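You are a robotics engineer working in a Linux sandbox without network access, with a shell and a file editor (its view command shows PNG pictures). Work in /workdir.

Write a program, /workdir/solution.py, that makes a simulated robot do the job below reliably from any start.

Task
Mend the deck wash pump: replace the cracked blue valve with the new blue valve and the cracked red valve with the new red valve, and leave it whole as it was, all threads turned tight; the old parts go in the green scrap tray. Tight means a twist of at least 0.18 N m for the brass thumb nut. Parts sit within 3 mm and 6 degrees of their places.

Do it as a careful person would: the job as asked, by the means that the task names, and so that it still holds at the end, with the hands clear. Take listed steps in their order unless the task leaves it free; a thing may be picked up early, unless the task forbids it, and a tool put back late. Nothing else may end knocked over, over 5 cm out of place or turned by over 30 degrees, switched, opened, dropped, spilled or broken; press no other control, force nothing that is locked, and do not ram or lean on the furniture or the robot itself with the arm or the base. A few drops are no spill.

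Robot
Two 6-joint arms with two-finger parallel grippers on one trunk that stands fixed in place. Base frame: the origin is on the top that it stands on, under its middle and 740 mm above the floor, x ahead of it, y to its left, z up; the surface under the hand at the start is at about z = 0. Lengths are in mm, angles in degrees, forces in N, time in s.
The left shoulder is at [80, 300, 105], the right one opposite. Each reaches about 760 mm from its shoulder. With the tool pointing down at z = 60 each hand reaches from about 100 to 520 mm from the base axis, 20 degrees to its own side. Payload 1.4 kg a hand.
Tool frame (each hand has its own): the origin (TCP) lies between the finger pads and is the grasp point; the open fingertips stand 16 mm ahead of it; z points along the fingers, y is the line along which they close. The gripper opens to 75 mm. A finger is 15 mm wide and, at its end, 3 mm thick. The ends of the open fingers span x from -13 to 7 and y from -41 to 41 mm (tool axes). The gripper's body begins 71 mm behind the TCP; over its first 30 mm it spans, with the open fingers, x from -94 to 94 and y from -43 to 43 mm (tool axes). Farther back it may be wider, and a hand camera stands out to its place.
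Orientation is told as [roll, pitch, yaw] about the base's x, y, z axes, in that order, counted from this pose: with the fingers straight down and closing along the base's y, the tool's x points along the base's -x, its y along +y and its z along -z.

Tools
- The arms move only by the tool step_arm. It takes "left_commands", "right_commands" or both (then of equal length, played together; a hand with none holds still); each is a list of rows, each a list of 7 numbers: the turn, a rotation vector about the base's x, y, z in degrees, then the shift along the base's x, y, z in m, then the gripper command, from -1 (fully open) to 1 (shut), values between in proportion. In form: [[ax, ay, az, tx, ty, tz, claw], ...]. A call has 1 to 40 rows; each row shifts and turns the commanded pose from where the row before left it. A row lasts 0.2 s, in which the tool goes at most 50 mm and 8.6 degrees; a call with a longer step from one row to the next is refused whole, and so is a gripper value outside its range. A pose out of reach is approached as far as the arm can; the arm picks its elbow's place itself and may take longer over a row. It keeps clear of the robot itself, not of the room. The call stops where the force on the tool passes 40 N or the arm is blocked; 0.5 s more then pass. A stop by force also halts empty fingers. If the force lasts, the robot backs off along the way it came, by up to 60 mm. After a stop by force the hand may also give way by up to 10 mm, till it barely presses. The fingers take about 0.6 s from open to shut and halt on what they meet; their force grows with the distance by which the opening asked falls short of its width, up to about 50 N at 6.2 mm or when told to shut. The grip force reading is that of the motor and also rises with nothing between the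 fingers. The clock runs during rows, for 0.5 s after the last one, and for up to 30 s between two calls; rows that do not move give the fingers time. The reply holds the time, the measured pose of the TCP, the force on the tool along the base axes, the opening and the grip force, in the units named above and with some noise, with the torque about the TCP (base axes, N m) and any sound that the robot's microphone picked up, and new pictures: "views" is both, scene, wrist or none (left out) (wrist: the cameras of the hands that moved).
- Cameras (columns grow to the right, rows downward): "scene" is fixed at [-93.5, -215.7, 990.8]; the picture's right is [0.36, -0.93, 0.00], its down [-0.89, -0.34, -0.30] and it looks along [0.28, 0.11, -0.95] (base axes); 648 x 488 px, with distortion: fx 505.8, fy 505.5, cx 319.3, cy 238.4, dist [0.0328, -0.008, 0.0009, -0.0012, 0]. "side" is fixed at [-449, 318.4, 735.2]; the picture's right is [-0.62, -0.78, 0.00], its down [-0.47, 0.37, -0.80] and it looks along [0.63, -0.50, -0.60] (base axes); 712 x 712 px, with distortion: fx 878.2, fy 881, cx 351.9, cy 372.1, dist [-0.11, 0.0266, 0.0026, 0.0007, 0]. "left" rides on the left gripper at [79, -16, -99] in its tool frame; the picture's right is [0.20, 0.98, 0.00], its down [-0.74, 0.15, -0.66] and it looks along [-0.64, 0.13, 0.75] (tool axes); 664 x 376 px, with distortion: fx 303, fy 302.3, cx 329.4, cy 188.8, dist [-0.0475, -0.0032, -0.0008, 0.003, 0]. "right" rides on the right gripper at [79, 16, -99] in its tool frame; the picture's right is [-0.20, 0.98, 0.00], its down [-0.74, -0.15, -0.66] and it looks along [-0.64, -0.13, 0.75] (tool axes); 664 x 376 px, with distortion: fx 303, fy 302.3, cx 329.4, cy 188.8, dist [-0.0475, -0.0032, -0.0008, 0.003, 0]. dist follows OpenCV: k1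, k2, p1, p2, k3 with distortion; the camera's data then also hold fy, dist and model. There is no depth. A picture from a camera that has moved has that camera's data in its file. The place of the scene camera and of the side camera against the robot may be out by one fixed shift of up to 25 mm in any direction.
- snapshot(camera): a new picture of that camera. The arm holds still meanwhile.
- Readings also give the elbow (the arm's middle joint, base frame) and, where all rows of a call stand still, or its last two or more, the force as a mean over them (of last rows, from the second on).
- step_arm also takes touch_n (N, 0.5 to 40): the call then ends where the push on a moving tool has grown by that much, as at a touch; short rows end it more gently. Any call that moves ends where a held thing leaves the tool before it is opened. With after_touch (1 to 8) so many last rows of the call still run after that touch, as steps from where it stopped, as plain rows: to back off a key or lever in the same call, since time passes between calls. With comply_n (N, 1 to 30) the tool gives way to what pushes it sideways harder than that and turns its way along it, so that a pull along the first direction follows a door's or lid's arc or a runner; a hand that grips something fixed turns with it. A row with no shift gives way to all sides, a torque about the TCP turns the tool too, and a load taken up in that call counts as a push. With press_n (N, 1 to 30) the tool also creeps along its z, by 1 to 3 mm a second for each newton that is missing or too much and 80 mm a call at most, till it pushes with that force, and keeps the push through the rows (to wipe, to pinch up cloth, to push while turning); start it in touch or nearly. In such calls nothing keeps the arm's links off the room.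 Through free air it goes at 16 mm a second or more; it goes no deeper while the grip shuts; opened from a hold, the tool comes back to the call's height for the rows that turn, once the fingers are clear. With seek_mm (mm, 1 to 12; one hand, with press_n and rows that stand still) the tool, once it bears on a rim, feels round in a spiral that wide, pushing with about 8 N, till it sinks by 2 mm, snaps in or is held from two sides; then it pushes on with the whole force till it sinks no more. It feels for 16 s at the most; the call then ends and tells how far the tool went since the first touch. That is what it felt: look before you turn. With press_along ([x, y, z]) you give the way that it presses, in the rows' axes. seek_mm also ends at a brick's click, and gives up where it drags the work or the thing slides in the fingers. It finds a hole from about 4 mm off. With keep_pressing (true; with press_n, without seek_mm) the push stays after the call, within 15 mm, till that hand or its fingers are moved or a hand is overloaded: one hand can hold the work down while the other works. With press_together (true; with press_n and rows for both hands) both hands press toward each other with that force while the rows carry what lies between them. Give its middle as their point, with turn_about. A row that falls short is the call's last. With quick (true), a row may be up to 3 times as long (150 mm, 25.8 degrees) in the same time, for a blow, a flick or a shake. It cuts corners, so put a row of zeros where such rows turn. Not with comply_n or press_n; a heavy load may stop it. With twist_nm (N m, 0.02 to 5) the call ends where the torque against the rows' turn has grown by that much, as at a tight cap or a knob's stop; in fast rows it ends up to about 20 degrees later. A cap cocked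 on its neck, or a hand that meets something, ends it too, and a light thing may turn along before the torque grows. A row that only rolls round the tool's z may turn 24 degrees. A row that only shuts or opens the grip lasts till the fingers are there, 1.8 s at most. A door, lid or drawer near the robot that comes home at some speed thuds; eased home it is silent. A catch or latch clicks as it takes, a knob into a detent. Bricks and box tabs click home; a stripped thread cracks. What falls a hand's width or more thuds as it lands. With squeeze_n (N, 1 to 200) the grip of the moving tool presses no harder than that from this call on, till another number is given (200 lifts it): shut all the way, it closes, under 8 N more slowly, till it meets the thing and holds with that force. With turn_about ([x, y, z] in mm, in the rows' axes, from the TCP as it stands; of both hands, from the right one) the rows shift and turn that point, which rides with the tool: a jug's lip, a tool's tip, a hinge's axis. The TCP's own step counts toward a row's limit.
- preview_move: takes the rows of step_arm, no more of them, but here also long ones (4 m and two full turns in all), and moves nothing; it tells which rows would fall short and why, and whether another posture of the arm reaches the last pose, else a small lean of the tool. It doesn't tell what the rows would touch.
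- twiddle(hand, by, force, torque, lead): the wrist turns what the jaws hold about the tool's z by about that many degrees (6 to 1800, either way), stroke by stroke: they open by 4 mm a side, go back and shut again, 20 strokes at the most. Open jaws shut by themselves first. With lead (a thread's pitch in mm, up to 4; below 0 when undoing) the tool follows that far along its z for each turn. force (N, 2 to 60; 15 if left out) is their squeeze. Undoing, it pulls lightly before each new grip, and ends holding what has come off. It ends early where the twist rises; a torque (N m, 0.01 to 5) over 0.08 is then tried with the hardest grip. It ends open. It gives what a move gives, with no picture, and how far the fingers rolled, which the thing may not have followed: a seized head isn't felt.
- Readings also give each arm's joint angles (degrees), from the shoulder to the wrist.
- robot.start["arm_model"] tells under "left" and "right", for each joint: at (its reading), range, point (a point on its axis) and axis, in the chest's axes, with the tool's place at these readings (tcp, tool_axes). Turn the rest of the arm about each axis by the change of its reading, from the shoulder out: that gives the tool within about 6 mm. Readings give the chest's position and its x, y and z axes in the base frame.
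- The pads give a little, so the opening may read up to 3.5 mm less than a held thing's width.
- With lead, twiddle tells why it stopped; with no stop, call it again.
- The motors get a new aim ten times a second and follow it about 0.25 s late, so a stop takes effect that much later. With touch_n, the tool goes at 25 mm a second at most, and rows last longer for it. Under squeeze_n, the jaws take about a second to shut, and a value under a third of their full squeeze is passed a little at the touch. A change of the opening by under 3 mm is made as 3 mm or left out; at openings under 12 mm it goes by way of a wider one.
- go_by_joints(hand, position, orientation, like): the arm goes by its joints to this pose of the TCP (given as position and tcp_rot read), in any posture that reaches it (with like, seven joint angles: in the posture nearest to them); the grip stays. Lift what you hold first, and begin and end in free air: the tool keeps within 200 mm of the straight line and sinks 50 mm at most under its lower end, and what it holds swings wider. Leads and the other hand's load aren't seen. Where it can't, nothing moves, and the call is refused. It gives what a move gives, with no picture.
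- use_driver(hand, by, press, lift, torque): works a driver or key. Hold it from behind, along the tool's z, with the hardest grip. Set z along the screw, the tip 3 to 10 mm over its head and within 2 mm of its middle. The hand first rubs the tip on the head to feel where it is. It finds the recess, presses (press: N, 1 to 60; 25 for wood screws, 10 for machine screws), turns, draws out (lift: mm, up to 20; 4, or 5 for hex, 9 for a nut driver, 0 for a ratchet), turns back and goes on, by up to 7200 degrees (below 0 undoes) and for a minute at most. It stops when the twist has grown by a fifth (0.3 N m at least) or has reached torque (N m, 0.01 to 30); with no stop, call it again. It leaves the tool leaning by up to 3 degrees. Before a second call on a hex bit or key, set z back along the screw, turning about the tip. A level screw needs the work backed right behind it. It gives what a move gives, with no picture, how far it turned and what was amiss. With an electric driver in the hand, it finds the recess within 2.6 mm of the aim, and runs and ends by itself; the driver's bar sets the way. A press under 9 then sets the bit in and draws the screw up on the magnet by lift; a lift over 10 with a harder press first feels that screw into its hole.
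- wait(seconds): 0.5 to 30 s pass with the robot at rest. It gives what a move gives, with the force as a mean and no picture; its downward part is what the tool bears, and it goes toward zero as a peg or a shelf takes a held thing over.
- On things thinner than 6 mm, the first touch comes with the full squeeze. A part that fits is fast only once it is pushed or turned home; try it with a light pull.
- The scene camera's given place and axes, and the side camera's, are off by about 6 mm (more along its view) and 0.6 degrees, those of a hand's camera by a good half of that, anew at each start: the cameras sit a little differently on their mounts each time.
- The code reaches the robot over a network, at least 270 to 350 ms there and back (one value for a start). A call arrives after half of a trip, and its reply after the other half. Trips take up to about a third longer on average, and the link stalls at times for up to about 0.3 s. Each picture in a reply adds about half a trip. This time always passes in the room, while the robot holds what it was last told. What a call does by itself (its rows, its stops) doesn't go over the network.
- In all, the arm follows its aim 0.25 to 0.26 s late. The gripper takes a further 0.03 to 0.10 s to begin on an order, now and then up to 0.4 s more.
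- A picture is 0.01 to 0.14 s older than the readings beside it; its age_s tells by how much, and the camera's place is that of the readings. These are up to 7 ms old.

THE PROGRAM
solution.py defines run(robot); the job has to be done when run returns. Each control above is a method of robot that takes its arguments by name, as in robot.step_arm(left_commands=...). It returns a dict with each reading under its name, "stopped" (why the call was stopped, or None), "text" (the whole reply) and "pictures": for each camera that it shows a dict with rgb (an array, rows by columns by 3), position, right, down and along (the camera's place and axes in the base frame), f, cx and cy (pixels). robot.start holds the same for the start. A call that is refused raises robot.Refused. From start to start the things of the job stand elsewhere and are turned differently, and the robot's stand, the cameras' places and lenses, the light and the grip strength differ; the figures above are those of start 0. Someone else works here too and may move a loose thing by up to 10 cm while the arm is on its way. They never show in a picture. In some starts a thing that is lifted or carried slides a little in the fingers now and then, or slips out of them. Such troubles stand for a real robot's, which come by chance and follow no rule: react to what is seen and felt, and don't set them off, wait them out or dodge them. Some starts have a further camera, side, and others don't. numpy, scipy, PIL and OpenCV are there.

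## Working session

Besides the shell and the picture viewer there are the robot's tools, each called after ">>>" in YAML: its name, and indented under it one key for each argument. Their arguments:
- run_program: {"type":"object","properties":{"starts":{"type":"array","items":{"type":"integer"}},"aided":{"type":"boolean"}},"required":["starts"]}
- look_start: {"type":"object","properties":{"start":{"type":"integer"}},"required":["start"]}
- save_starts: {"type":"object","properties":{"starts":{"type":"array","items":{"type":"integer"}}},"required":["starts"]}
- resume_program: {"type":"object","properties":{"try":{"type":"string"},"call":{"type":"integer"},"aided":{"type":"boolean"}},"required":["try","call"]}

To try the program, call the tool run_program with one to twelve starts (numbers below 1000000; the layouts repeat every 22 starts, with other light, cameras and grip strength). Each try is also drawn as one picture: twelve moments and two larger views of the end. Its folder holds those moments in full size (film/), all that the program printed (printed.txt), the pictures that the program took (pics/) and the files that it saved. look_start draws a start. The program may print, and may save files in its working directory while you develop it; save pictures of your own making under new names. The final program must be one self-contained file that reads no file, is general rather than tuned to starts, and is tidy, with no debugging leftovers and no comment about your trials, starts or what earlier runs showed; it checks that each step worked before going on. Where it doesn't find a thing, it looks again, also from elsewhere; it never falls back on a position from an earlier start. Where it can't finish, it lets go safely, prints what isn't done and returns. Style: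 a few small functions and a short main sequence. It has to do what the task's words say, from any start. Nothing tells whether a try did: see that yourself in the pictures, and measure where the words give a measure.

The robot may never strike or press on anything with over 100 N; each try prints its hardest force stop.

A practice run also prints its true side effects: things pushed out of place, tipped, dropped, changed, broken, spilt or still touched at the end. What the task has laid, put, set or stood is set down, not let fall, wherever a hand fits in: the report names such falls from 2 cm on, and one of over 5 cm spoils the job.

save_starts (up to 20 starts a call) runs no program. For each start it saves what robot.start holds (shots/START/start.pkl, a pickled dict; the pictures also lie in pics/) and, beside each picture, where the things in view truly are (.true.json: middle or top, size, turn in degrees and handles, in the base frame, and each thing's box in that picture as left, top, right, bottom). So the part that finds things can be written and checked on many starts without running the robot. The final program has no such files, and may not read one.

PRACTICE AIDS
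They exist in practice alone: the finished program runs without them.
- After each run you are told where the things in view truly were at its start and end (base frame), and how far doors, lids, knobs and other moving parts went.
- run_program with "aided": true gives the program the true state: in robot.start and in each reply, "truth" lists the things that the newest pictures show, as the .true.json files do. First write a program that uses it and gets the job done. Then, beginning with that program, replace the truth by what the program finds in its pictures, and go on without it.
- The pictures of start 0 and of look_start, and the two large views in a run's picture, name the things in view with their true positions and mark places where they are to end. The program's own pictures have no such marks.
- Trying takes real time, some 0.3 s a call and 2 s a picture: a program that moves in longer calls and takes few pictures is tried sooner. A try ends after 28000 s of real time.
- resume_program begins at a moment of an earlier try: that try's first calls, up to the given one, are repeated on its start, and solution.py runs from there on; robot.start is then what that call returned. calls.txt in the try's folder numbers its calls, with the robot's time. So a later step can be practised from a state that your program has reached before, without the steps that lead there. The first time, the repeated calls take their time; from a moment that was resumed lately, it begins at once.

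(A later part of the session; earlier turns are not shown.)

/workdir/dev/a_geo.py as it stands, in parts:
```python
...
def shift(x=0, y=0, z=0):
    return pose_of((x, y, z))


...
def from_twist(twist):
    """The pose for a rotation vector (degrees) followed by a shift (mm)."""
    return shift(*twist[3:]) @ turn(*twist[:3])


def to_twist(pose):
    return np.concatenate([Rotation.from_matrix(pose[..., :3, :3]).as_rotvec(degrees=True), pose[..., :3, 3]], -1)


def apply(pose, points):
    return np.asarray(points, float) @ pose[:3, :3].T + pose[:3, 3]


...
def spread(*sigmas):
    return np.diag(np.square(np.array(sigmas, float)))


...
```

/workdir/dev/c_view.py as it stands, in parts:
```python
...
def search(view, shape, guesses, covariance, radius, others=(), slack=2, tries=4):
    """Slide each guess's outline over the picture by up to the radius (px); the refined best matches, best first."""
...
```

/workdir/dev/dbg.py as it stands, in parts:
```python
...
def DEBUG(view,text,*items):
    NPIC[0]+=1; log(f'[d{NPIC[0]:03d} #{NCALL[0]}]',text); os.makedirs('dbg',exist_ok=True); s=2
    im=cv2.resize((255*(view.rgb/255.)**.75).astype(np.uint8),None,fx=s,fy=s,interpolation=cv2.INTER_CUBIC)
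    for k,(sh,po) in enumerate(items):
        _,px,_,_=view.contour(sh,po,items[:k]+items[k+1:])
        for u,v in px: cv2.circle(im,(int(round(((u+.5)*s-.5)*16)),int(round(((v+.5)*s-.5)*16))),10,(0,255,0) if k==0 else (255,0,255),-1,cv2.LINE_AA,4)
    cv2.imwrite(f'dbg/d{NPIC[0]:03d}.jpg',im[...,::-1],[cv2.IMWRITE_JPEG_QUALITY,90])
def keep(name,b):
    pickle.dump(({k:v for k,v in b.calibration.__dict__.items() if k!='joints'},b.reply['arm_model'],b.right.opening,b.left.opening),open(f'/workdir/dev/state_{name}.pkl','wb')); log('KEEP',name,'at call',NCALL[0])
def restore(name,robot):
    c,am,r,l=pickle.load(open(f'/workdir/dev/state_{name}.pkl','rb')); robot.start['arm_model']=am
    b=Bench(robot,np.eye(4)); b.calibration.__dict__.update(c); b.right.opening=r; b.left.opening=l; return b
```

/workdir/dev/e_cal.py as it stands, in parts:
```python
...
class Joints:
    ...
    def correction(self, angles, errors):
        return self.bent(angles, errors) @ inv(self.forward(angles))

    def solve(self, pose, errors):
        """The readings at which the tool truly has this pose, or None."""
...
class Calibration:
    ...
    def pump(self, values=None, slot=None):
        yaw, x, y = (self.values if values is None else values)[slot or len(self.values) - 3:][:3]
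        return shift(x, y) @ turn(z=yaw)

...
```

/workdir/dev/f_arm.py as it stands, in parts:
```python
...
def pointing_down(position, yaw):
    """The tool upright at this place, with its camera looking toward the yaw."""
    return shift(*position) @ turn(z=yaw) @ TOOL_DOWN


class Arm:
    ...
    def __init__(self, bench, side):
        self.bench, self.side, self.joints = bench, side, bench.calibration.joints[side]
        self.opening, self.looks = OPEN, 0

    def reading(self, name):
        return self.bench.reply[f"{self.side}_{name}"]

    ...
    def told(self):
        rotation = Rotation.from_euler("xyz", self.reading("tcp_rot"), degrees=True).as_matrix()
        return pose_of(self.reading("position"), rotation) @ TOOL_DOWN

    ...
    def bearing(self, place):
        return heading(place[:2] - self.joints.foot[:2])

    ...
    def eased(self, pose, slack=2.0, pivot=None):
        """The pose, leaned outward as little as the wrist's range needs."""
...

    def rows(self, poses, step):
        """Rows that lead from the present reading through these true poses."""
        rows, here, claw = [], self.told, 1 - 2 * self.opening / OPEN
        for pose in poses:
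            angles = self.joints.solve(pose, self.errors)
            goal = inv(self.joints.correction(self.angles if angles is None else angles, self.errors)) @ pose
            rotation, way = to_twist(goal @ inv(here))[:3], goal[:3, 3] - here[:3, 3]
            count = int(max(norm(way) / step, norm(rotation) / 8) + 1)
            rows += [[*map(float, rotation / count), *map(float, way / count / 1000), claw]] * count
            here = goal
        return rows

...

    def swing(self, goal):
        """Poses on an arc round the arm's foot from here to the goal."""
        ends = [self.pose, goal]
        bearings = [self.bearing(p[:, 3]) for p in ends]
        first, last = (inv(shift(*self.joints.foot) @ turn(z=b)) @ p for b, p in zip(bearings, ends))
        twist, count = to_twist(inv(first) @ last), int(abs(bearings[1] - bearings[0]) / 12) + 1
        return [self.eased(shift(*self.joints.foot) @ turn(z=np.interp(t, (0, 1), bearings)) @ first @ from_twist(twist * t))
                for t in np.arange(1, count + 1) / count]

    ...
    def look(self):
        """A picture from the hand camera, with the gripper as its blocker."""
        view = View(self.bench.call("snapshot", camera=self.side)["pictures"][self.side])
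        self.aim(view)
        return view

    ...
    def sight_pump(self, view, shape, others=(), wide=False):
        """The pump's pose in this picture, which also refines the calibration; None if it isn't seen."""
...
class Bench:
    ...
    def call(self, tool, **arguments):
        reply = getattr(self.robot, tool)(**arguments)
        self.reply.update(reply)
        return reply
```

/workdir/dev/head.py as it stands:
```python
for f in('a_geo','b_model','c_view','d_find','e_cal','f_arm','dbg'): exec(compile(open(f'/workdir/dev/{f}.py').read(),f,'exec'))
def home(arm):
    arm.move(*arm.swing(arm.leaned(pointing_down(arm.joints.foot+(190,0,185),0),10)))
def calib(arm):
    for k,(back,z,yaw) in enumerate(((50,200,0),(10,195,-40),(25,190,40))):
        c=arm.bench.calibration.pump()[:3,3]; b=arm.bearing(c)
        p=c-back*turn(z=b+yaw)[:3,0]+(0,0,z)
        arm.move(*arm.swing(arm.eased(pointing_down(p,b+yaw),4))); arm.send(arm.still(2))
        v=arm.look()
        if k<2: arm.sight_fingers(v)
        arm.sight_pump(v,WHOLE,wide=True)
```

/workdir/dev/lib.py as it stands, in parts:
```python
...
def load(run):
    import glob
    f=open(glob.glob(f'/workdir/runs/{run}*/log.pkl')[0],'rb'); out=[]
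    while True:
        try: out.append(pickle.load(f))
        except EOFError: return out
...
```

```bash
cd /workdir; cat runs/008*/out.txt | grep -v '^left_\|^right_\|^chest' | cut -c1-200
```

```text
every row is in reach
  #2 step_ar r  t60.4 p[172.2, -84.4, 142.8] q4 81.6 F[1.2, 0.9, 0.5] Mz 0.04 w36.0/0.1  
[ 51.1  -6.9 107.4  81.6  88.4  99. ] 706.7835886478424
[d001 #3] pump right 0.57 159 [ 0.03  0.18  0.23 -0.34 -0.16 -0.68]
[d002 #3] start nut [ -0.01  -0.4   -0.04  57.83   0.09 122.03] 0.45 tool [ -0.16  -0.69  38.36  59.35   5.75 141.13]
  #4 step_ar r {'squeeze_n': 25} t63.0 p[170.8, -86.7, 141.5] q4 81.8 F[0.4, 0.7, 1.9] Mz -0.01 w26.0/20.7  
  #5 step_ar r  t66.0 p[168.2, -82.1, 141.0] q4 81.7 F[-2.1, 2.7, 0.5] Mz 0.0 w26.0/21.7  
[  70.8   -7.   106.9   81.7   85.7 -101. ] 14.857619524002075
  #6 step_ar r  t67.2 p[171.2, -84.8, 142.0] q4 82.1 F[-0.5, 0.8, -0.5] Mz 0.0 w36.0/0.0  
  #7 step_ar r  t70.2 p[172.7, -85.0, 143.8] q4 82.1 F[-0.2, 0.3, -0.6] Mz 0.01 w36.0/0.2  
[ 50.4  -6.6 107.   82.1  87.7  98. ] 21.96129870414734
[d003 #8] pump right 0.55 149 [-0.13 -0.04  0.39  0.29 -1.09  0.49]
[d004 #8] open 0 nut [  0.08  -0.41  -0.04  58.14  -0.17 121.82] 0.44 tool [ -0.78  -0.3   38.5   60.35   5.25 141.26]
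  #9 step_ar r {'squeeze_n': 25} t72.8 p[170.9, -86.9, 143.5] q4 82.4 F[1.1, 0.1, 3.1] Mz 0.0 w26.0/21.2  
  #10 step_ar r  t75.8 p[167.6, -82.3, 142.4] q4 82.1 F[-0.5, 1.3, -0.2] Mz -0.05 w25.9/20.8  
[  70.5   -7.   106.5   82.1   85.1 -101.3] 13.926737070083618
  #11 step_ar r  t77.0 p[170.8, -85.1, 143.1] q4 82.5 F[-0.8, -0.4, 0.1] Mz 0.01 w35.9/0.1  
  #12 step_ar r  t80.1 p[172.5, -86.2, 144.0] q4 82.4 F[0.6, 0.8, 1.1] Mz -0.03 w35.9/0.0  
[ 49.5  -6.5 107.   82.4  86.6  97.3] 20.972569704055786
  #13 step_ar r {'squeeze_n': 25} t81.7 p[171.9, -86.9, 144.1] q4 82.5 F[-1.5, 0.5, 0.8] Mz -0.02 w26.0/20.0  
  #14 step_ar r  t85.3 p[168.4, -82.3, 143.1] q4 82.6 F[-1.8, 1.9, 0.8] Mz -0.04 w25.7/26.1  
[  69.6   -6.7  106.    82.6   84.1 -102.3] 16.56756043434143
[d005 #15] pump right 0.52 329 [-0.29 -0.48 -0.   -1.15 -0.27  0.88]
[d006 #15] held nut [ -0.46  -0.11  -0.02  58.14   0.41 124.27] 0.52 tool [  -3.78   -2.98 -101.65   57.56   -3.44  143.02]
  #16 step_ar r  t87.9 p[168.2, -82.4, 143.4] q4 82.8 F[-1.6, -0.4, -9.7] Mz 0.01 w25.7/26.5  
rise 0.30000000000001137
[d007 #17] pump right 0.52 332 [-0.14 -0.25 -0.   -0.58 -0.26  0.77]
[d008 #17] pulled nut [ -0.48  -0.19  -0.03  58.1    0.35 124.19] 0.54 tool [  -3.75   -3.07 -101.46   57.63   -3.35  143.23]
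  #18 step_ar r  t90.3 p[168.5, -82.3, 143.0] q4 82.6 F[-1.7, 3.6, -0.2] Mz -0.04 w25.7/26.4  
  #19 step_ar r  t91.5 p[171.0, -84.2, 143.7] q4 82.8 F[0.0, 0.0, -0.3] Mz -0.01 w35.8/0.1  
  #20 step_ar r  t94.6 p[171.9, -85.9, 145.6] q4 82.9 F[0.3, 0.1, 0.9] Mz -0.02 w35.8/0.0  
[ 48.8  -6.  106.6  82.9  85.5  96.5] 43.45586657524109
  #21 step_ar r {'squeeze_n': 25} t96.4 p[171.9, -86.7, 145.5] q4 83.2 F[0.0, -0.1, 0.7] Mz 0.0 w26.3/21.5  
  #22 step_ar r  t99.9 p[168.1, -82.0, 144.2] q4 83.1 F[-0.3, 0.1, 0.7] Mz -0.01 w25.9/25.8  
[  68.9   -6.6  105.5   83.1   83.  -102.9] 18.919209480285645
  #23 step_ar r  t101.2 p[170.7, -83.8, 145.1] q4 83.4 F[0.5, 0.3, -0.6] Mz 0.01 w35.9/0.0  
  #24 step_ar r  t104.2 p[171.6, -84.8, 145.8] q4 83.0 F[-0.3, -1.5, -1.2] Mz 0.04 w35.9/0.0  
[ 48.3  -5.6 106.5  83.   84.4  95.9] 25.88613724708557
[d009 #25] pump right 0.53 120 [-0.38  0.02  0.33  0.12  0.05  0.13]
[d010 #25] open 3 nut [ -0.17  -0.64  -0.06  58.44  -0.14 123.27] 0.46 tool [ -3.59   2.26  38.48  60.12   4.26 142.71]
  #26 step_ar r {'squeeze_n': 25} t106.5 p[171.4, -86.1, 145.8] q4 83.4 F[-1.6, -1.6, 0.4] Mz 0.03 w26.4/21.4  
  #27 step_ar r  t109.5 p[169.2, -82.5, 144.9] q4 83.5 F[0.5, 3.0, -0.6] Mz -0.02 w25.9/25.7  
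[  67.9   -6.5  105.2   83.5   82.  -103.8] 12.199521780014038
  #28 step_ar r  t110.7 p[171.1, -84.3, 145.7] q4 83.7 F[1.1, 0.0, -0.2] Mz -0.05 w35.9/0.0  
  #29 step_ar r  t113.7 p[172.4, -85.1, 146.9] q4 83.5 F[1.7, 0.6, 0.9] Mz -0.02 w35.9/0.2  
[ 47.6  -5.2 106.   83.5  83.6  95.1] 18.653027534484863
  #30 step_ar r {'squeeze_n': 25} t115.3 p[171.8, -86.4, 147.1] q4 83.8 F[-1.5, -1.6, -0.4] Mz -0.04 w26.3/21.5  
  #31 step_ar r  t118.8 p[168.5, -82.5, 146.6] q4 84.2 F[-0.5, 3.7, -2.8] Mz -0.01 w25.9/26.0  
[  67.3   -6.4  104.6   84.2   81.1 -104.6] 9.933274745941162
  #32 step_ar r  t120.1 p[170.7, -84.4, 147.5] q4 84.4 F[-0.2, -0.1, -0.1] Mz -0.01 w35.9/0.1  
  #33 step_ar r  t123.1 p[172.1, -84.2, 148.0] q4 84.0 F[2.0, 1.3, 0.7] Mz 0.02 w35.9/0.0  
[ 47.1  -4.6 105.5  84.   82.7  94.5] 16.814420700073242
  #34 step_ar r {'squeeze_n': 25} t124.7 p[171.7, -85.9, 147.8] q4 84.3 F[-2.4, -1.1, -0.6] Mz -0.02 w26.3/21.7  
  #35 step_ar r  t128.2 p[169.6, -82.2, 147.3] q4 84.7 F[0.8, 2.3, -2.1] Mz -0.04 w25.7/25.9  
[  66.5   -5.9  104.    84.7   80.2 -105.3] 10.246297597885132
  #36 step_ar r  t129.4 p[171.5, -83.2, 148.9] q4 84.7 F[-0.6, 1.8, 0.1] Mz 0.03 w35.8/0.0  
  #37 step_ar r  t132.4 p[171.9, -84.7, 148.7] q4 83.8 F[0.5, 0.4, -0.3] Mz 0.04 w35.8/0.0  
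[ 46.5  -5.  105.9  83.8  81.8  94.2] 15.362980127334595
[d011 #38] pump right 0.57 128 [-0.49  0.12  0.38  0.64 -0.05  0.28]
[d012 #38] open 6 nut [ -0.06  -0.57   0.01  58.63  -0.32 124.57] 0.51 tool [ -5.34   4.47  38.05  60.04   4.15 145.08]
  #39 step_ar r {'squeeze_n': 25} t135.0 p[171.4, -85.9, 148.7] q4 83.9 F[0.0, 0.4, -0.1] Mz 0.04 w26.5/21.3  
  #40 step_ar r  t138.1 p[170.2, -82.2, 148.5] q4 84.4 F[-2.0, 3.8, -0.6] Mz -0.01 w25.9/25.0  
[  65.5   -6.7  104.4   84.4   79.1 -106.5] 8.716827154159546
  #41 step_ar r  t139.5 p[172.9, -84.8, 149.3] q4 84.7 F[-0.9, 0.8, 0.6] Mz 0.02 w35.9/0.1  
  #42 step_ar r  t142.4 p[173.4, -84.6, 150.8] q4 84.4 F[0.4, 1.2, 0.5] Mz 0.04 w35.9/0.0  
[ 45.5  -4.3 105.1  84.4  80.8  92.7] 14.40767526626587
  #43 step_ar r {'squeeze_n': 25} t143.9 p[171.6, -85.6, 150.9] q4 84.7 F[-1.9, -0.5, 0.1] Mz 0.01 w26.4/21.8  
  #44 step_ar r  t146.9 p[169.6, -82.4, 149.7] q4 85.0 F[0.0, 3.7, -0.5] Mz -0.04 w25.9/24.9  
[  65.2   -6.4  103.8   85.    78.5 -106.7] 7.5180840492248535
[d013 #45] pump right 0.45 278 [-0.07 -0.22 -0.01 -1.07 -0.3   0.3 ]
[d014 #45] held nut [ -0.58  -0.28  -0.02  58.07   0.39 127.54] 0.54 tool [  -9.56   -5.79 -101.59   57.95   -1.85  149.43]
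  #46 step_ar r  t149.5 p[169.4, -82.5, 150.2] q4 85.3 F[-1.7, 0.7, -13.1] Mz 0.04 w25.9/24.8  
rise 0.5
[d015 #47] pump right 0.45 276 [-0.02 -0.17  0.01 -0.6  -0.39  0.53]
[d016 #47] pulled nut [ -0.79  -0.2   -0.01  57.97   0.11 127.35] 0.54 tool [  -9.51   -6.   -101.58   57.94   -1.78  149.61]
  #48 step_ar r  t151.8 p[169.7, -82.5, 149.8] q4 85.2 F[-1.1, 4.4, -0.6] Mz -0.01 w25.9/24.9  
  #49 step_ar r  t153.1 p[171.6, -84.1, 150.5] q4 85.0 F[-0.6, 1.0, 0.5] Mz 0.01 w35.9/0.1  
  #50 step_ar r  t156.2 p[172.2, -84.7, 151.7] q4 84.3 F[1.2, 1.0, 1.3] Mz 0.0 w35.9/0.1  
[ 45.2  -4.7 105.5  84.3  80.1  92.6] 22.451725482940674
[d017 #51] pump right 0.57 128 [-0.48  0.09  0.3   0.33 -0.12  0.2 ]
[d018 #51] open 8 nut [  0.01  -0.53  -0.01  58.64  -0.34 125.62] 0.48 tool [ -6.39   6.13  38.29  60.37   4.27 147.96]
  #52 step_ar r {'squeeze_n': 25} t158.5 p[172.2, -86.1, 151.3] q4 84.5 F[-1.2, -1.8, -0.9] Mz -0.02 w26.4/21.6  
  #53 step_ar r  t161.5 p[171.7, -83.8, 151.9] q4 84.6 F[0.4, 1.3, 0.2] Mz 0.0 w26.1/26.8  
[  64.4   -7.5  104.3   84.6   78.3 -107.2] 6.665189743041992
[d019 #54] pump right 0.45 270 [ 0.01 -0.03  0.01 -0.46  0.01 -0.  ]
[d020 #54] held nut [ -0.59   0.14   0.04  59.2    0.79 127.34] 0.46 tool [ -10.24   -4.48 -101.79   59.76    0.64  151.93]
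  #55 step_ar r  t164.1 p[171.7, -84.9, 153.9] q4 85.1 F[0.1, 0.0, -0.7] Mz -0.02 w26.1/26.6  
rise 2.0
[d021 #56] pump right 0.47 275 [0.02 0.1  0.2  0.77 0.15 0.01]
[d022 #56] pulled nut [ -0.73   0.11   0.1   60.25   0.41 128.4 ] 0.36 tool [  -9.67   -4.44 -101.79   61.16    1.59  153.75]
  #57 step_ar r  t166.6 p[170.5, -86.3, 151.2] q4 84.9 F[0.4, 1.0, -0.8] Mz -0.05 w26.1/25.9  
  #58 step_ar r  t167.8 p[170.2, -86.2, 150.9] q4 84.8 F[1.2, 1.2, 0.3] Mz 0.02 w36.1/0.0  
  #59 step_ar r  t170.8 p[172.6, -85.8, 151.8] q4 84.5 F[0.7, 1.1, 0.2] Mz -0.01 w36.1/0.0  
[ 44.6  -4.5 105.5  84.5  79.5  91.8] 20.817522764205933
[d023 #60] pump right 0.74 168 [-0.18  0.16 -0.01  0.68  0.18  0.08]
[d024 #60] open 9 nut [ -0.04   0.16  -0.07  58.54  -1.67 127.66] 0.09 tool [ -7.12   6.47  38.71  61.14   4.63 148.09]
  #61 step_ar r {'squeeze_n': 25} t174.4 p[171.7, -86.3, 151.3] q4 84.5 F[-0.1, 0.1, -0.2] Mz -0.02 w0.3/0.1  
  #62 step_ar r  t177.4 p[172.7, -84.6, 153.0] q4 84.8 F[1.0, 0.9, 0.3] Mz -0.03 w0.3/0.1  
[  64.5   -7.6  104.1   84.8   78.7 -107.1] 5.398330211639404
[d025 #63] pump right 0.48 290 [-0.04  0.3   0.12  0.56  0.3   0.11]
[d026 #63] held nut [  0.08  -0.01  -0.01  58.14   0.26 130.53] 0.05 tool [  -9.55   -4.06 -102.08   61.03    2.45  152.78]
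  #64 step_ar r  t180.1 p[172.7, -84.7, 155.0] q4 85.2 F[0.0, -0.4, -0.8] Mz -0.05 w0.3/0.1  
rise 2.0
[d027 #65] pump right 0.48 283 [-0.04  0.25  0.11  0.27  0.17  0.18]
[d028 #65] pulled nut [ -0.03   0.03   0.    58.13   0.25 128.28] 0.04 tool [  -9.57   -4.09 -102.07   60.97    2.23  154.72]
  #66 step_ar r  t182.5 p[171.6, -86.7, 152.6] q4 85.1 F[0.0, 1.7, 1.7] Mz -0.04 w0.3/0.1  
  #67 step_ar r  t183.8 p[171.6, -86.8, 152.4] q4 85.1 F[0.4, 1.9, 0.0] Mz -0.01 w36.3/0.1  
  #68 step_ar r  t186.8 p[172.9, -84.6, 153.4] q4 85.0 F[1.2, 1.4, 0.2] Mz 0.05 w36.3/0.0  
[ 44.9  -4.1 104.7  85.   79.8  92.2] 16.92524027824402
[d029 #69] pump right 0.73 164 [-0.13  0.07  0.03  0.43  0.24 -0.18]
[d030 #69] open 10 nut [  0.07  -0.04  -0.03  59.09  -1.13 136.47] 0.10 tool [ -7.18   6.01  38.54  59.98   5.16 149.81]
  #70 step_ar r {'squeeze_n': 25} t190.2 p[172.2, -85.2, 153.1] q4 85.0 F[0.6, -0.5, 0.8] Mz -0.02 w0.0/41.9  
  #71 step_ar r  t193.2 p[172.7, -85.7, 153.6] q4 85.1 F[-0.2, 0.6, 1.1] Mz 0.01 w0.0/41.9  
[  64.3   -7.6  104.    85.1   78.8 -107.4] 4.248406887054443
[d031 #72] pump right 0.47 283 [-0.04  0.2  -0.01 -0.03 -0.01  0.19]
[d032 #72] held nut [  0.01   0.04   0.06  59.51  -1.12 126.91] 0.04 tool [  -9.44   -4.28 -101.86   61.75    2.04  153.38]
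  #73 step_ar r  t195.8 p[172.5, -86.2, 156.2] q4 85.8 F[-0.2, -0.6, -2.0] Mz 0.0 w0.0/41.6  
rise 2.5999999999999943
[d033 #74] pump right 0.48 286 [-0.02  0.19  0.02 -0.14  0.13  0.02]
[d034 #74] pulled nut [  0.     0.06   0.06  59.61  -1.19 127.14] 0.03 tool [  -9.47   -4.42 -101.88   62.36    1.71  156.17]
  #75 step_ar r  t198.4 p[171.6, -85.6, 164.1] q4 87.5 F[0.3, -1.0, -1.1] Mz 0.01 w0.0/41.8  right hand out of reach, approached as far as the arm can: row 4 (row 4: joint 4 at its end (1 is at the sh
[d035 #76] pump right 0.47 270 [-0.01  0.22  0.23  0.74  0.25  0.11]
[d036 #76] up nut [ -0.13   0.01  -0.06  56.16   1.13 128.96] 0.06 tool [  -9.48   -4.18 -101.81   61.99    1.6   163.82]
KEEP n2 at call 76
```

```bash
cd /workdir
python3 - <<'E'
import re
s=open('dev/f_arm.py').read()
s=s.replace("""        self.opening, self.looks = OPEN, 0
""","""        self.opening, self.goal = OPEN, self.told
""")
a=s.index("    def rows(self"); b=s.index("    def swing(")
s=s[:a]+'''    def rows(self, poses, step=25, turning=8):
        """Rows that lead on from the last goal through these true poses."""
        rows = []
        for pose in poses:
            angles = self.joints.solve(pose, self.errors)
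            goal = inv(self.joints.correction(self.angles if angles is None else angles, self.errors)) @ pose
            rotation, way = to_twist(goal @ inv(self.goal))[:3], goal[:3, 3] - self.goal[:3, 3]
            count = int(max(norm(way) / step, norm(rotation) / turning) + 1)
            rows += [[*map(float, rotation / count), *map(float, way / count / 1000), self.claw]] * count
            self.goal = goal
        return rows

    @property
    def claw(self):
        return 1 - 2 * self.opening / OPEN

    def still(self, count=1):
        return [[0.0] * 6 + [self.claw]] * count

    def send(self, rows, **options):
        """Play the rows; why the arm stopped short, or None."""
        for first in range(0, len(rows), 40):
            reply = self.bench.call("step_arm", **{f"{self.side}_commands": rows[first:first + 40]}, **options)
            if reply["stopped"] or "out of reach" in reply["text"]:
                self.goal = self.told
            if reply["stopped"]:
                break
        return reply["stopped"]

    def move(self, *poses, step=25, **options):
        return self.send(self.rows(poses, step) + self.still(), **options)

    def settle(self, pose, within=0.8, step=12):
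        """Go to the pose and take up what the soft joints leave over."""
        for attempt in range(4):
            stopped = self.move(pose, step=step)
            miss = to_twist(inv(pose) @ self.pose)
            if stopped or norm(miss[3:]) + norm(miss[:3]) * 0.5 < within:
                break
            if attempt < 3:
                self.goal = self.goal @ from_twist(to_twist(inv(self.goal) @ self.told) * 0.7)
        return stopped

'''+s[b:]
open('dev/f_arm.py','w').write(s)
E
cat > solution.py <<'E'
exec(open('/workdir/dev/head.py').read())
import time
def run(robot):
    robot=Rec(robot)
    b=restore('n1',robot); a=b.right
    def nut(tag):
        v=a.look(); P=a.sight_pump(v,COVERED)
        g=inv(P)@a.pose
        f=search(v,NUT,[P@shift(*g[:2,3],g[2,3]-19+z) for z in (-2,0,2)],spread(3,3,1,2,2,3),4,[(COVERED,P)])[0]
        DEBUG(v,f'{tag} nut {to_twist(inv(P)@f.pose)} {f.share:.2f} tool {to_twist(inv(P)@a.pose@TOOL_DOWN)}',(NUT,f.pose))
        return inv(P)@f.pose
    def at(z,roll,dx=0,dy=0):
        n=apply(b.calibration.pump(),(58+dx,dy,z)); return a.eased(pointing_down(n,a.bearing(n)+roll),1,n-(0,0,8))
    def arc(z0,z1,r0,r1):
        k=int(np.ceil(abs(r1-r0)/22))
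        return a.rows([at(z0+(z1-z0)*t,r0+(r1-r0)*t) for t in np.arange(1,k+1)/k],turning=24)
    opt={}
    def send(rows,**k):
        try: return a.send(rows,**opt,**k)
        except robot.Refused as e:
            log('refused',e); opt['quick']=True; return a.send(rows,**opt,**k)
    a.opening=36; z=141.
    send(arc(z,z,0,-120)+a.still())
    for i in range(13):
        t=time.time()
        a.opening=0
        send(a.still()+arc(z,z+.67,-120,120)+a.still(),squeeze_n=25); z+=.67
        if i in(0,4,7): nut('held')
        if i>=7:
            z0=a.told[2,3]; f0=a.reading('ft_force')[2]
            a.move(at(z+3,120),step=1.6); log('rise',a.told[2,3]-z0,a.reading('ft_force')[2]-f0)
            if a.told[2,3]-z0>1.3: break
            a.move(at(z,120))
        a.opening=36
        send(a.still()+arc(z,z,120,-120)+a.still()); log(a.angles,time.time()-t)
    nut('free')
    a.move(at(z+8,120),step=3); send(arc(z+8,z+8,120,0)+a.still()); n=nut('up')
    keep('n2',b)
    for dx,dy in((0,0),(1.5,0),(0,-3)):
        n=nut('over'); off=n[:3,3]-(inv(b.calibration.pump())@a.pose)[:3,3]
        log('offset',off)
        a.settle(at(132-off[2],0,dx-off[0],dy-off[1])); nut('above')
        for zz in(128,126):
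            a.move(at(zz-off[2],0,dx-off[0],dy-off[1]),step=1); nut(f'down {dx} {dy} {zz}')
        a.move(at(134-off[2],0,dx-off[0],dy-off[1]),step=3)
E
```

```text
(no output)
```

>>> resume_program:
  try: "006_start1"
  call: 32
  aided: true

```text
start 1: the program ran to its end; ended at 188 s after 63 calls; force stops 0; side effects: pump nut1 is still touched; picture: runs/009_start1/film.png
truly, at the start (base frame, mm): deck wash pump middle [164.0, -21.0, 65.0], turned -89.0 degrees; new blue valve middle [55.0, -108.0, 13.0], turned -88.0 degrees; new red valve middle [166.0, -163.0, 13.0], turned -82.0 degrees; black pump head middle [166.0, -21.0, 120.0], turned -89.0 degrees; brass thumb nut middle [165.0, 37.0, 130.0], turned -89.0 degrees; brass thumb nut middle [168.0, -79.0, 130.0], turned -89.0 degrees; green scrap tray top [203.0, -257.0, 4.0], turned 86.0 degrees; green scrap tray middle [203.0, -257.0, 13.0], turned -94.0 degrees; brown plug middle [342.0, -523.0, 7.0], turned 0.0 degrees; purple plug middle [256.0, -523.0, 7.0], turned 0.0 degrees; orange plug middle [299.0, -547.0, 7.0], turned 0.0 degrees; pump leaflet middle [497.0, -9.0, 133.0], turned -94.0 degrees; grey plug middle [213.0, -547.0, 7.0], turned 0.0 degrees
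truly, at the end (base frame, mm): deck wash pump middle [164.0, -21.0, 65.0], turned -89.0 degrees; new blue valve middle [55.0, -108.0, 13.0], turned -88.0 degrees; new red valve middle [166.0, -163.0, 13.0], turned -82.0 degrees; black pump head middle [167.0, -21.0, 121.0], turned -89.0 degrees; brass thumb nut middle [165.0, 37.0, 130.0], turned -89.0 degrees; brass thumb nut middle [167.0, -79.0, 141.0], turned 26.0 degrees; green scrap tray top [203.0, -257.0, 4.0], turned 86.0 degrees; green scrap tray middle [203.0, -257.0, 13.0], turned -94.0 degrees; pump leaflet middle [497.0, -9.0, 133.0], turned -94.0 degrees
```

```bash
cd /workdir; cat runs/009*/out.txt | grep -v 'pump right' | cut -c1-200
```

```text
  #1 step_ar r  t60.3 p[168.0, -83.1, 142.7] q4 81.3 F[1.0, 0.9, 0.4] Mz 0.04 w36.0/0.1  
  #2 step_ar r {'squeeze_n': 25} t64.3 p[169.7, -82.3, 140.7] q4 81.5 F[-2.3, -1.4, 2.1] Mz -0.04 w26.1/26.9  
[d002 #3] held nut [ -1.53  -0.07   0.01  58.04  -0.68 122.09] 0.56 tool [ -0.58  -0.08 -88.15  58.6   -0.84 141.68]
  #4 step_ar r  t68.7 p[168.7, -84.4, 142.6] q4 81.3 F[1.1, 0.8, 1.5] Mz 0.02 w36.1/0.0  
[ 51.8  -9.  109.1  81.3  88.1 106.2] 19.217537879943848
  #5 step_ar r {'squeeze_n': 25} t72.7 p[170.1, -82.5, 140.8] q4 81.5 F[-2.2, 2.6, 4.8] Mz -0.06 w26.8/26.0  
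  #6 step_ar r  t76.4 p[169.0, -82.8, 143.5] q4 81.4 F[0.5, 0.4, -0.3] Mz 0.04 w35.8/0.0  
[ 52.1  -8.6 108.6  81.4  88.2 106.3] 17.5756618976593
  #7 step_ar r {'squeeze_n': 25} t80.5 p[170.2, -82.3, 141.6] q4 81.7 F[0.0, 2.0, 3.8] Mz -0.02 w26.9/25.3  
  #8 step_ar r  t84.1 p[168.4, -84.1, 143.0] q4 81.3 F[0.6, 1.1, 0.4] Mz 0.01 w35.9/0.0  
[ 52.   -9.  109.1  81.3  88.1 106.3] 16.995949268341064
  #9 step_ar r {'squeeze_n': 25} t88.4 p[170.1, -82.5, 141.5] q4 81.6 F[-1.3, 0.1, 5.3] Mz -0.05 w26.1/21.3  
  #10 step_ar r  t92.0 p[168.1, -83.5, 145.1] q4 82.1 F[1.0, 0.4, 1.0] Mz -0.03 w36.1/0.1  
[ 52.1  -8.7 108.3  82.1  88.2 106.3] 16.076932907104492
  #11 step_ar r {'squeeze_n': 25} t95.9 p[170.4, -82.5, 143.3] q4 82.0 F[-1.7, 2.5, 4.9] Mz -0.04 w26.9/26.5  
[d004 #12] held nut [ -1.36   0.1    0.01  58.18  -0.47 124.82] 0.57 tool [ -0.65  -0.02 -88.18  58.44  -0.61 144.1 ]
  #13 step_ar r  t100.5 p[168.8, -83.3, 144.4] q4 82.0 F[1.3, 1.1, 1.3] Mz 0.02 w35.9/0.0  
[ 51.9  -8.5 108.3  82.   88.1 106.4] 17.115410804748535
  #14 step_ar r {'squeeze_n': 25} t104.3 p[170.2, -82.8, 142.6] q4 81.8 F[-0.1, 1.4, 4.0] Mz -0.03 w26.8/26.4  
  #15 step_ar r  t108.0 p[167.7, -83.5, 145.0] q4 82.1 F[0.6, 1.5, 0.3] Mz -0.04 w35.8/0.1  
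[ 52.1  -8.6 108.3  82.1  88.  106.7] 11.76229476928711
  #16 step_ar r {'squeeze_n': 25} t112.0 p[170.7, -82.4, 143.4] q4 82.0 F[-3.3, -0.3, 6.5] Mz -0.04 w26.3/21.1  
  #17 step_ar r  t115.7 p[167.9, -84.1, 144.9] q4 81.8 F[0.8, 1.0, 1.0] Mz 0.02 w36.1/0.1  
[ 52.1  -9.1 108.7  81.8  88.1 106.7] 15.586436748504639
  #18 step_ar r {'squeeze_n': 25} t119.8 p[170.4, -82.5, 143.2] q4 81.7 F[0.5, -0.7, 3.6] Mz 0.0 w27.0/21.1  
[d006 #19] held nut [ -0.98  -0.23  -0.02  58.16  -0.29 126.97] 0.57 tool [ -0.7    0.32 -88.44  58.65  -0.32 144.03]
  #20 step_ar r  t122.2 p[170.4, -82.6, 143.5] q4 81.8 F[-0.5, 0.3, 0.1] Mz -0.04 w27.0/21.4  
rise 0.30000000000001137 -3.5
  #21 step_ar r  t123.4 p[170.2, -82.4, 143.2] q4 81.7 F[-0.6, 0.5, 3.0] Mz -0.01 w27.0/21.0  
  #22 step_ar r  t127.0 p[168.2, -83.0, 145.1] q4 81.9 F[0.2, 0.5, 0.3] Mz -0.01 w36.0/0.1  
[ 52.2  -8.7 108.3  81.9  88.2 106.4] 22.560734748840332
  #23 step_ar r {'squeeze_n': 25} t131.1 p[171.2, -82.2, 143.5] q4 81.7 F[0.9, 1.7, 5.3] Mz 0.01 w26.7/25.5  
  #24 step_ar r  t132.5 p[170.7, -82.5, 144.4] q4 82.1 F[-0.5, -0.2, 0.4] Mz -0.02 w26.7/25.3  
rise 0.9000000000000057 -4.8999999999999995
  #25 step_ar r  t133.8 p[171.0, -82.8, 143.4] q4 81.7 F[-0.6, 1.6, 5.6] Mz -0.02 w26.7/25.3  
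  #26 step_ar r  t137.4 p[167.0, -83.8, 145.5] q4 82.0 F[0.7, -0.2, 0.6] Mz 0.02 w36.7/0.0  
[ 52.3  -9.1 108.6  82.   88.2 106.9] 16.992501974105835
  #27 step_ar r {'squeeze_n': 25} t142.0 p[171.4, -82.9, 143.3] q4 82.1 F[0.0, 0.9, 4.4] Mz 0.0 w26.3/26.9  
  #28 step_ar r  t143.4 p[171.0, -82.9, 145.1] q4 82.5 F[0.1, -1.0, 0.7] Mz -0.04 w26.3/27.0  
rise 1.799999999999983 -3.7
[d008 #29] free nut [ -1.24  -0.31  -0.    58.63   0.01 129.38] 0.57 tool [ -0.32  -0.15 -88.51  58.89   0.3  145.91]
  #30 step_ar r  t145.8 p[171.2, -82.2, 150.1] q4 83.5 F[-0.5, -0.9, -1.2] Mz -0.01 w26.3/26.9  
  #31 step_ar r  t148.1 p[172.4, -85.4, 153.8] q4 83.0 F[0.5, 1.0, 0.0] Mz 0.04 w26.3/26.1  
[d010 #32] up nut [ -0.23  -0.86  -0.01  59.26  -0.59 135.52] 0.47 tool [  0.4    0.05 151.94  58.58  -0.2  151.29]
KEEP n2 at call 32
[d012 #33] over nut [ -0.3   -0.1    0.    59.04  -0.5  135.37] 0.50 tool [  0.34   0.06 151.93  58.52  -0.14 151.28]
offset [  0.09  -0.56 -16.04]
  #34 step_ar r  t151.3 p[172.9, -84.4, 146.3] q4 81.2 F[-0.3, 0.7, 1.9] Mz -0.05 w26.3/26.0  
  #35 step_ar r  t152.5 p[173.3, -84.4, 147.9] q4 81.8 F[-0.6, -0.7, -2.0] Mz 0.01 w26.3/25.8  
  #36 step_ar r  t153.8 p[173.2, -84.9, 150.0] q4 82.4 F[-0.9, -1.1, -1.0] Mz 0.02 w26.3/26.2  
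  #37 step_ar r  t155.0 p[173.0, -83.5, 150.3] q4 82.5 F[-0.7, -1.3, -1.5] Mz 0.01 w26.3/26.1  
[d014 #38] above nut [ -1.37  -1.73  -0.02  57.72   0.29 132.06] 0.46 tool [  0.26   0.13 151.38  56.9    0.81 147.5 ]
  #39 step_ar r  t157.8 p[172.0, -83.9, 147.9] q4 82.0 F[0.8, 1.2, 0.1] Mz 0.03 w26.3/26.4  
[d016 #40] down 0 0 128 nut [ -2.24  -2.18  -0.02  58.29  -0.66 129.21] 0.42 tool [ -0.14   0.33 151.21  57.45   0.21 145.06]
  #41 step_ar r  t160.2 p[171.6, -84.4, 145.9] q4 81.4 F[1.6, 1.7, 7.4] Mz -0.01 w26.3/26.1  
[d018 #42] down 0 0 126 nut [ -2.31  -1.57  -0.02  58.58  -0.97 127.79] 0.43 tool [  0.27   0.13 151.24  57.79  -0.19 143.38]
  #43 step_ar r  t162.8 p[172.0, -84.6, 152.8] q4 83.0 F[-0.3, -0.8, -0.7] Mz 0.02 w26.3/26.3  
[d020 #44] over nut [ -0.79  -0.27  -0.01  58.29  -0.45 133.91] 0.51 tool [  0.27   0.17 151.25  58.27   0.12 150.05]
offset [  0.14  -0.26 -16.35]
  #45 step_ar r  t165.0 p[172.2, -86.2, 151.5] q4 82.9 F[0.1, 1.6, -0.4] Mz 0.04 w26.3/26.7  
  #46 step_ar r  t166.2 p[172.1, -86.4, 151.2] q4 82.9 F[0.4, 0.0, -0.9] Mz 0.01 w26.3/26.1  
  #47 step_ar r  t167.5 p[172.2, -86.3, 151.1] q4 82.9 F[0.2, -0.3, -0.5] Mz 0.04 w26.3/26.3  
  #48 step_ar r  t168.7 p[173.1, -86.1, 150.6] q4 82.7 F[-0.1, -1.1, -1.1] Mz -0.01 w26.3/26.3  
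[d022 #49] above nut [ -1.67  -1.9   -0.01  60.15  -0.22 132.25] 0.48 tool [ -0.26  -0.15 151.36  59.54   0.53 147.69]
  #50 step_ar r  t171.6 p[172.7, -84.8, 146.3] q4 81.6 F[-0.8, 2.0, 2.0] Mz -0.03 w26.3/26.6  
[d024 #51] down 1.5 0 128 nut [ -2.43  -0.71  -0.01  58.31  -0.69 127.67] 0.48 tool [  0.11   0.33 151.17  57.82   0.19 143.46]
  #52 step_ar r  t174.0 p[172.9, -84.8, 146.1] q4 81.5 F[0.7, 2.8, 6.4] Mz 0.02 w26.3/26.6  
[d026 #53] down 1.5 0 126 nut [ -2.43  -0.98  -0.02  58.15  -0.65 127.52] 0.46 tool [  0.16   0.32 151.18  57.61   0.26 143.37]
  #54 step_ar r  t176.6 p[173.3, -84.5, 151.5] q4 82.7 F[0.2, -0.1, -0.5] Mz 0.0 w26.3/26.5  
[d028 #55] over nut [ -1.38  -0.04   0.01  57.32   0.22 132.53] 0.49 tool [  0.31   0.29 151.12  57.23   0.55 148.68]
offset [ -0.62  -0.84 -16.37]
  #56 step_ar r  t178.9 p[171.1, -84.9, 151.0] q4 82.4 F[0.8, 1.3, 1.0] Mz -0.01 w26.3/25.9  
  #57 step_ar r  t180.1 p[170.0, -85.2, 150.8] q4 82.5 F[1.0, 0.4, 0.6] Mz -0.02 w26.3/25.5  
[d030 #58] above nut [ -0.68  -0.24   0.    58.36  -2.05 132.24] 0.48 tool [  0.15   0.11 151.65  58.33  -1.9  148.14]
  #59 step_ar r  t182.9 p[169.5, -84.4, 148.4] q4 82.0 F[-0.7, 0.1, -0.4] Mz -0.03 w26.3/25.9  
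[d032 #60] down 0 -3 128 nut [ -2.04  -1.2   -0.01  58.22  -2.88 129.62] 0.47 tool [  0.01   0.12 151.81  57.81  -2.49 145.61]
  #61 step_ar r  t185.4 p[170.7, -84.8, 145.9] q4 81.3 F[2.2, 2.0, 5.5] Mz -0.04 w26.1/26.4  
[d034 #62] down 0 -3 126 nut [ -1.98  -1.72   0.01  58.63  -1.14 128.03] 0.42 tool [  0.3   -0.65 152.03  58.19  -0.67 143.42]
  #63 step_ar r  t188.0 p[170.9, -84.3, 152.0] q4 82.9 F[0.7, -0.1, -1.2] Mz -0.01 w26.1/25.6  
```

```bash
cd /workdir; python3 - <<'E'
import sys; sys.path.insert(0,'dev')
from lib import *
L=load('009_start1')
p=np.array(L[0][2]['right_position'])
for i,(n,k,r) in enumerate(L[:34]):
    if n=='step_arm':
        rows=np.array(k['right_commands']); p=p+rows[:,3:6].sum(0)*1000
        print(i,len(rows),p,np.array(r['right_position'])-p,r['right_ft_force'],r.get('right_mean force'),r['right_grip_force'],[l for l in r['text'].split('\n') if not l.startswith(('left_','right_','chest','time_s'))])
print(L[2][2].keys())
E
```

```text
1 7 [166.37 -83.36 143.04] [ 1.63  0.26 -0.34] [1.0, 0.9, 0.4] None 0.1 ["right joints allow a turn about the tool's z of: [10.0, -240.0]"]
2 13 [170.02 -82.15 140.52] [-0.32 -0.15  0.18] [-2.3, -1.4, 2.1] None 26.9 ["right joints allow a turn about the tool's z of: [250.0, 0.0]"]
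4 13 [166.78 -83.09 143.7 ] [ 1.92 -1.31 -1.1 ] [1.1, 0.8, 1.5] None 0.0 ["right joints allow a turn about the tool's z of: [10.0, -240.0]"]
5 13 [170.32 -81.94 141.3 ] [-0.22 -0.56 -0.5 ] [-2.2, 2.6, 4.8] None 26.0 ["right joints allow a turn about the tool's z of: [250.0, 0.0]"]
6 13 [166.78 -83.1  144.37] [ 2.22  0.3  -0.87] [0.5, 0.4, -0.3] None 0.0 ["right joints allow a turn about the tool's z of: [10.0, -240.0]"]
7 13 [170.32 -81.94 141.97] [-0.12 -0.36 -0.37] [0.0, 2.0, 3.8] None 25.3 ["right joints allow a turn about the tool's z of: [250.0, 0.0]"]
8 13 [166.78 -83.1  145.04] [ 1.62 -1.   -2.04] [0.6, 1.1, 0.4] None 0.0 ["right joints allow a turn about the tool's z of: [10.0, -240.0]"]
9 13 [170.32 -81.94 142.64] [-0.22 -0.56 -1.14] [-1.3, 0.1, 5.3] None 21.3 ["right joints allow a turn about the tool's z of: [250.0, 0.0]"]
10 13 [166.78 -83.1  145.71] [ 1.32 -0.4  -0.61] [1.0, 0.4, 1.0] None 0.1 ["right joints allow a turn about the tool's z of: [10.0, -240.0]"]
11 13 [170.32 -81.94 143.31] [ 0.08 -0.56 -0.01] [-1.7, 2.5, 4.9] None 26.5 ["right joints allow a turn about the tool's z of: [250.0, 0.0]"]
13 13 [167.13 -83.01 146.41] [ 1.67 -0.29 -2.01] [1.3, 1.1, 1.3] None 0.0 ["right joints allow a turn about the tool's z of: [10.0, -240.0]"]
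14 13 [170.56 -82.01 144.04] [-0.36 -0.79 -1.44] [-0.1, 1.4, 4.0] None 26.4 ["right joints allow a turn about the tool's z of: [250.0, 0.0]"]
15 13 [167.13 -83.01 147.08] [ 0.57 -0.49 -2.08] [0.6, 1.5, 0.3] None 0.1 ["right joints allow a turn about the tool's z of: [10.0, -240.0]"]
16 13 [170.56 -82.02 144.71] [ 0.14 -0.38 -1.31] [-3.3, -0.3, 6.5] None 21.1 ["right joints allow a turn about the tool's z of: [250.0, 0.0]"]
17 13 [167.12 -83.01 147.75] [ 0.78 -1.09 -2.85] [0.8, 1.0, 1.0] None 0.1 ["right joints allow a turn about the tool's z of: [10.0, -240.0]"]
18 13 [170.56 -82.02 145.38] [-0.16 -0.48 -2.18] [0.5, -0.7, 3.6] None 21.1 ["right joints allow a turn about the tool's z of: [250.0, 0.0]"]
20 3 [170.59 -82.01 148.42] [-0.19 -0.59 -4.92] [-0.5, 0.3, 0.1] None 21.4 ["right joints allow a turn about the tool's z of: [250.0, 0.0]"]
21 2 [170.59 -81.99 145.42] [-0.39 -0.41 -2.22] [-0.6, 0.5, 3.0] None 21.0 ["right joints allow a turn about the tool's z of: [250.0, 0.0]"]
22 13 [167.19 -83.   148.45] [ 1.01 -0.   -3.35] [0.2, 0.5, 0.3] None 0.1 ["right joints allow a turn about the tool's z of: [10.0, -240.0]"]
23 13 [170.59 -82.   146.09] [ 0.61 -0.2  -2.59] [0.9, 1.7, 5.3] None 25.5 ["right joints allow a turn about the tool's z of: [250.0, 0.0]"]
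24 3 [170.59 -82.01 149.1 ] [ 0.11 -0.49 -4.7 ] [-0.5, -0.2, 0.4] None 25.3 ["right joints allow a turn about the tool's z of: [250.0, 0.0]"]
25 2 [170.59 -82.   146.09] [ 0.41 -0.8  -2.69] [-0.6, 1.6, 5.6] None 25.3 ["right joints allow a turn about the tool's z of: [250.0, 0.0]"]
26 13 [167.19 -83.   149.12] [-0.19 -0.8  -3.62] [0.7, -0.2, 0.6] None 0.0 ["right joints allow a turn about the tool's z of: [10.0, -240.0]"]
27 13 [170.59 -82.   146.76] [ 0.81 -0.9  -3.46] [0.0, 0.9, 4.4] None 26.9 ["right joints allow a turn about the tool's z of: [250.0, 0.0]"]
28 3 [170.59 -82.01 149.77] [ 0.41 -0.89 -4.67] [0.1, -1.0, 0.7] None 27.0 ["right joints allow a turn about the tool's z of: [250.0, 0.0]"]
30 3 [170.6  -82.05 154.79] [ 0.6  -0.15 -4.69] [-0.5, -0.9, -1.2] None 26.9 ["right joints allow a turn about the tool's z of: [250.0, 0.0]"]
31 7 [172.25 -84.32 158.16] [ 0.15 -1.08 -4.36] [0.5, 1.0, 0.0] None 26.1 ["right joints allow a turn about the tool's z of: [130.0, -120.0]"]
dict_keys(['stopped', 'text', 'time_s', 'left_position', 'left_tcp_rot', 'left_ft_force', 'left_wrist_torque', 'left_grip_width', 'left_grip_force', 'left_joint angles', 'left_elbow', 'right_position', 'right_tcp_rot', 'right_ft_force', 'right_wrist_torque', 'right_grip_width', 'right_grip_force', 'right_joint angles', 'right_elbow', "right joints allow a turn about the tool's z of", 'chest position', 'chest axes', 'truth', 'pictures'])
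```

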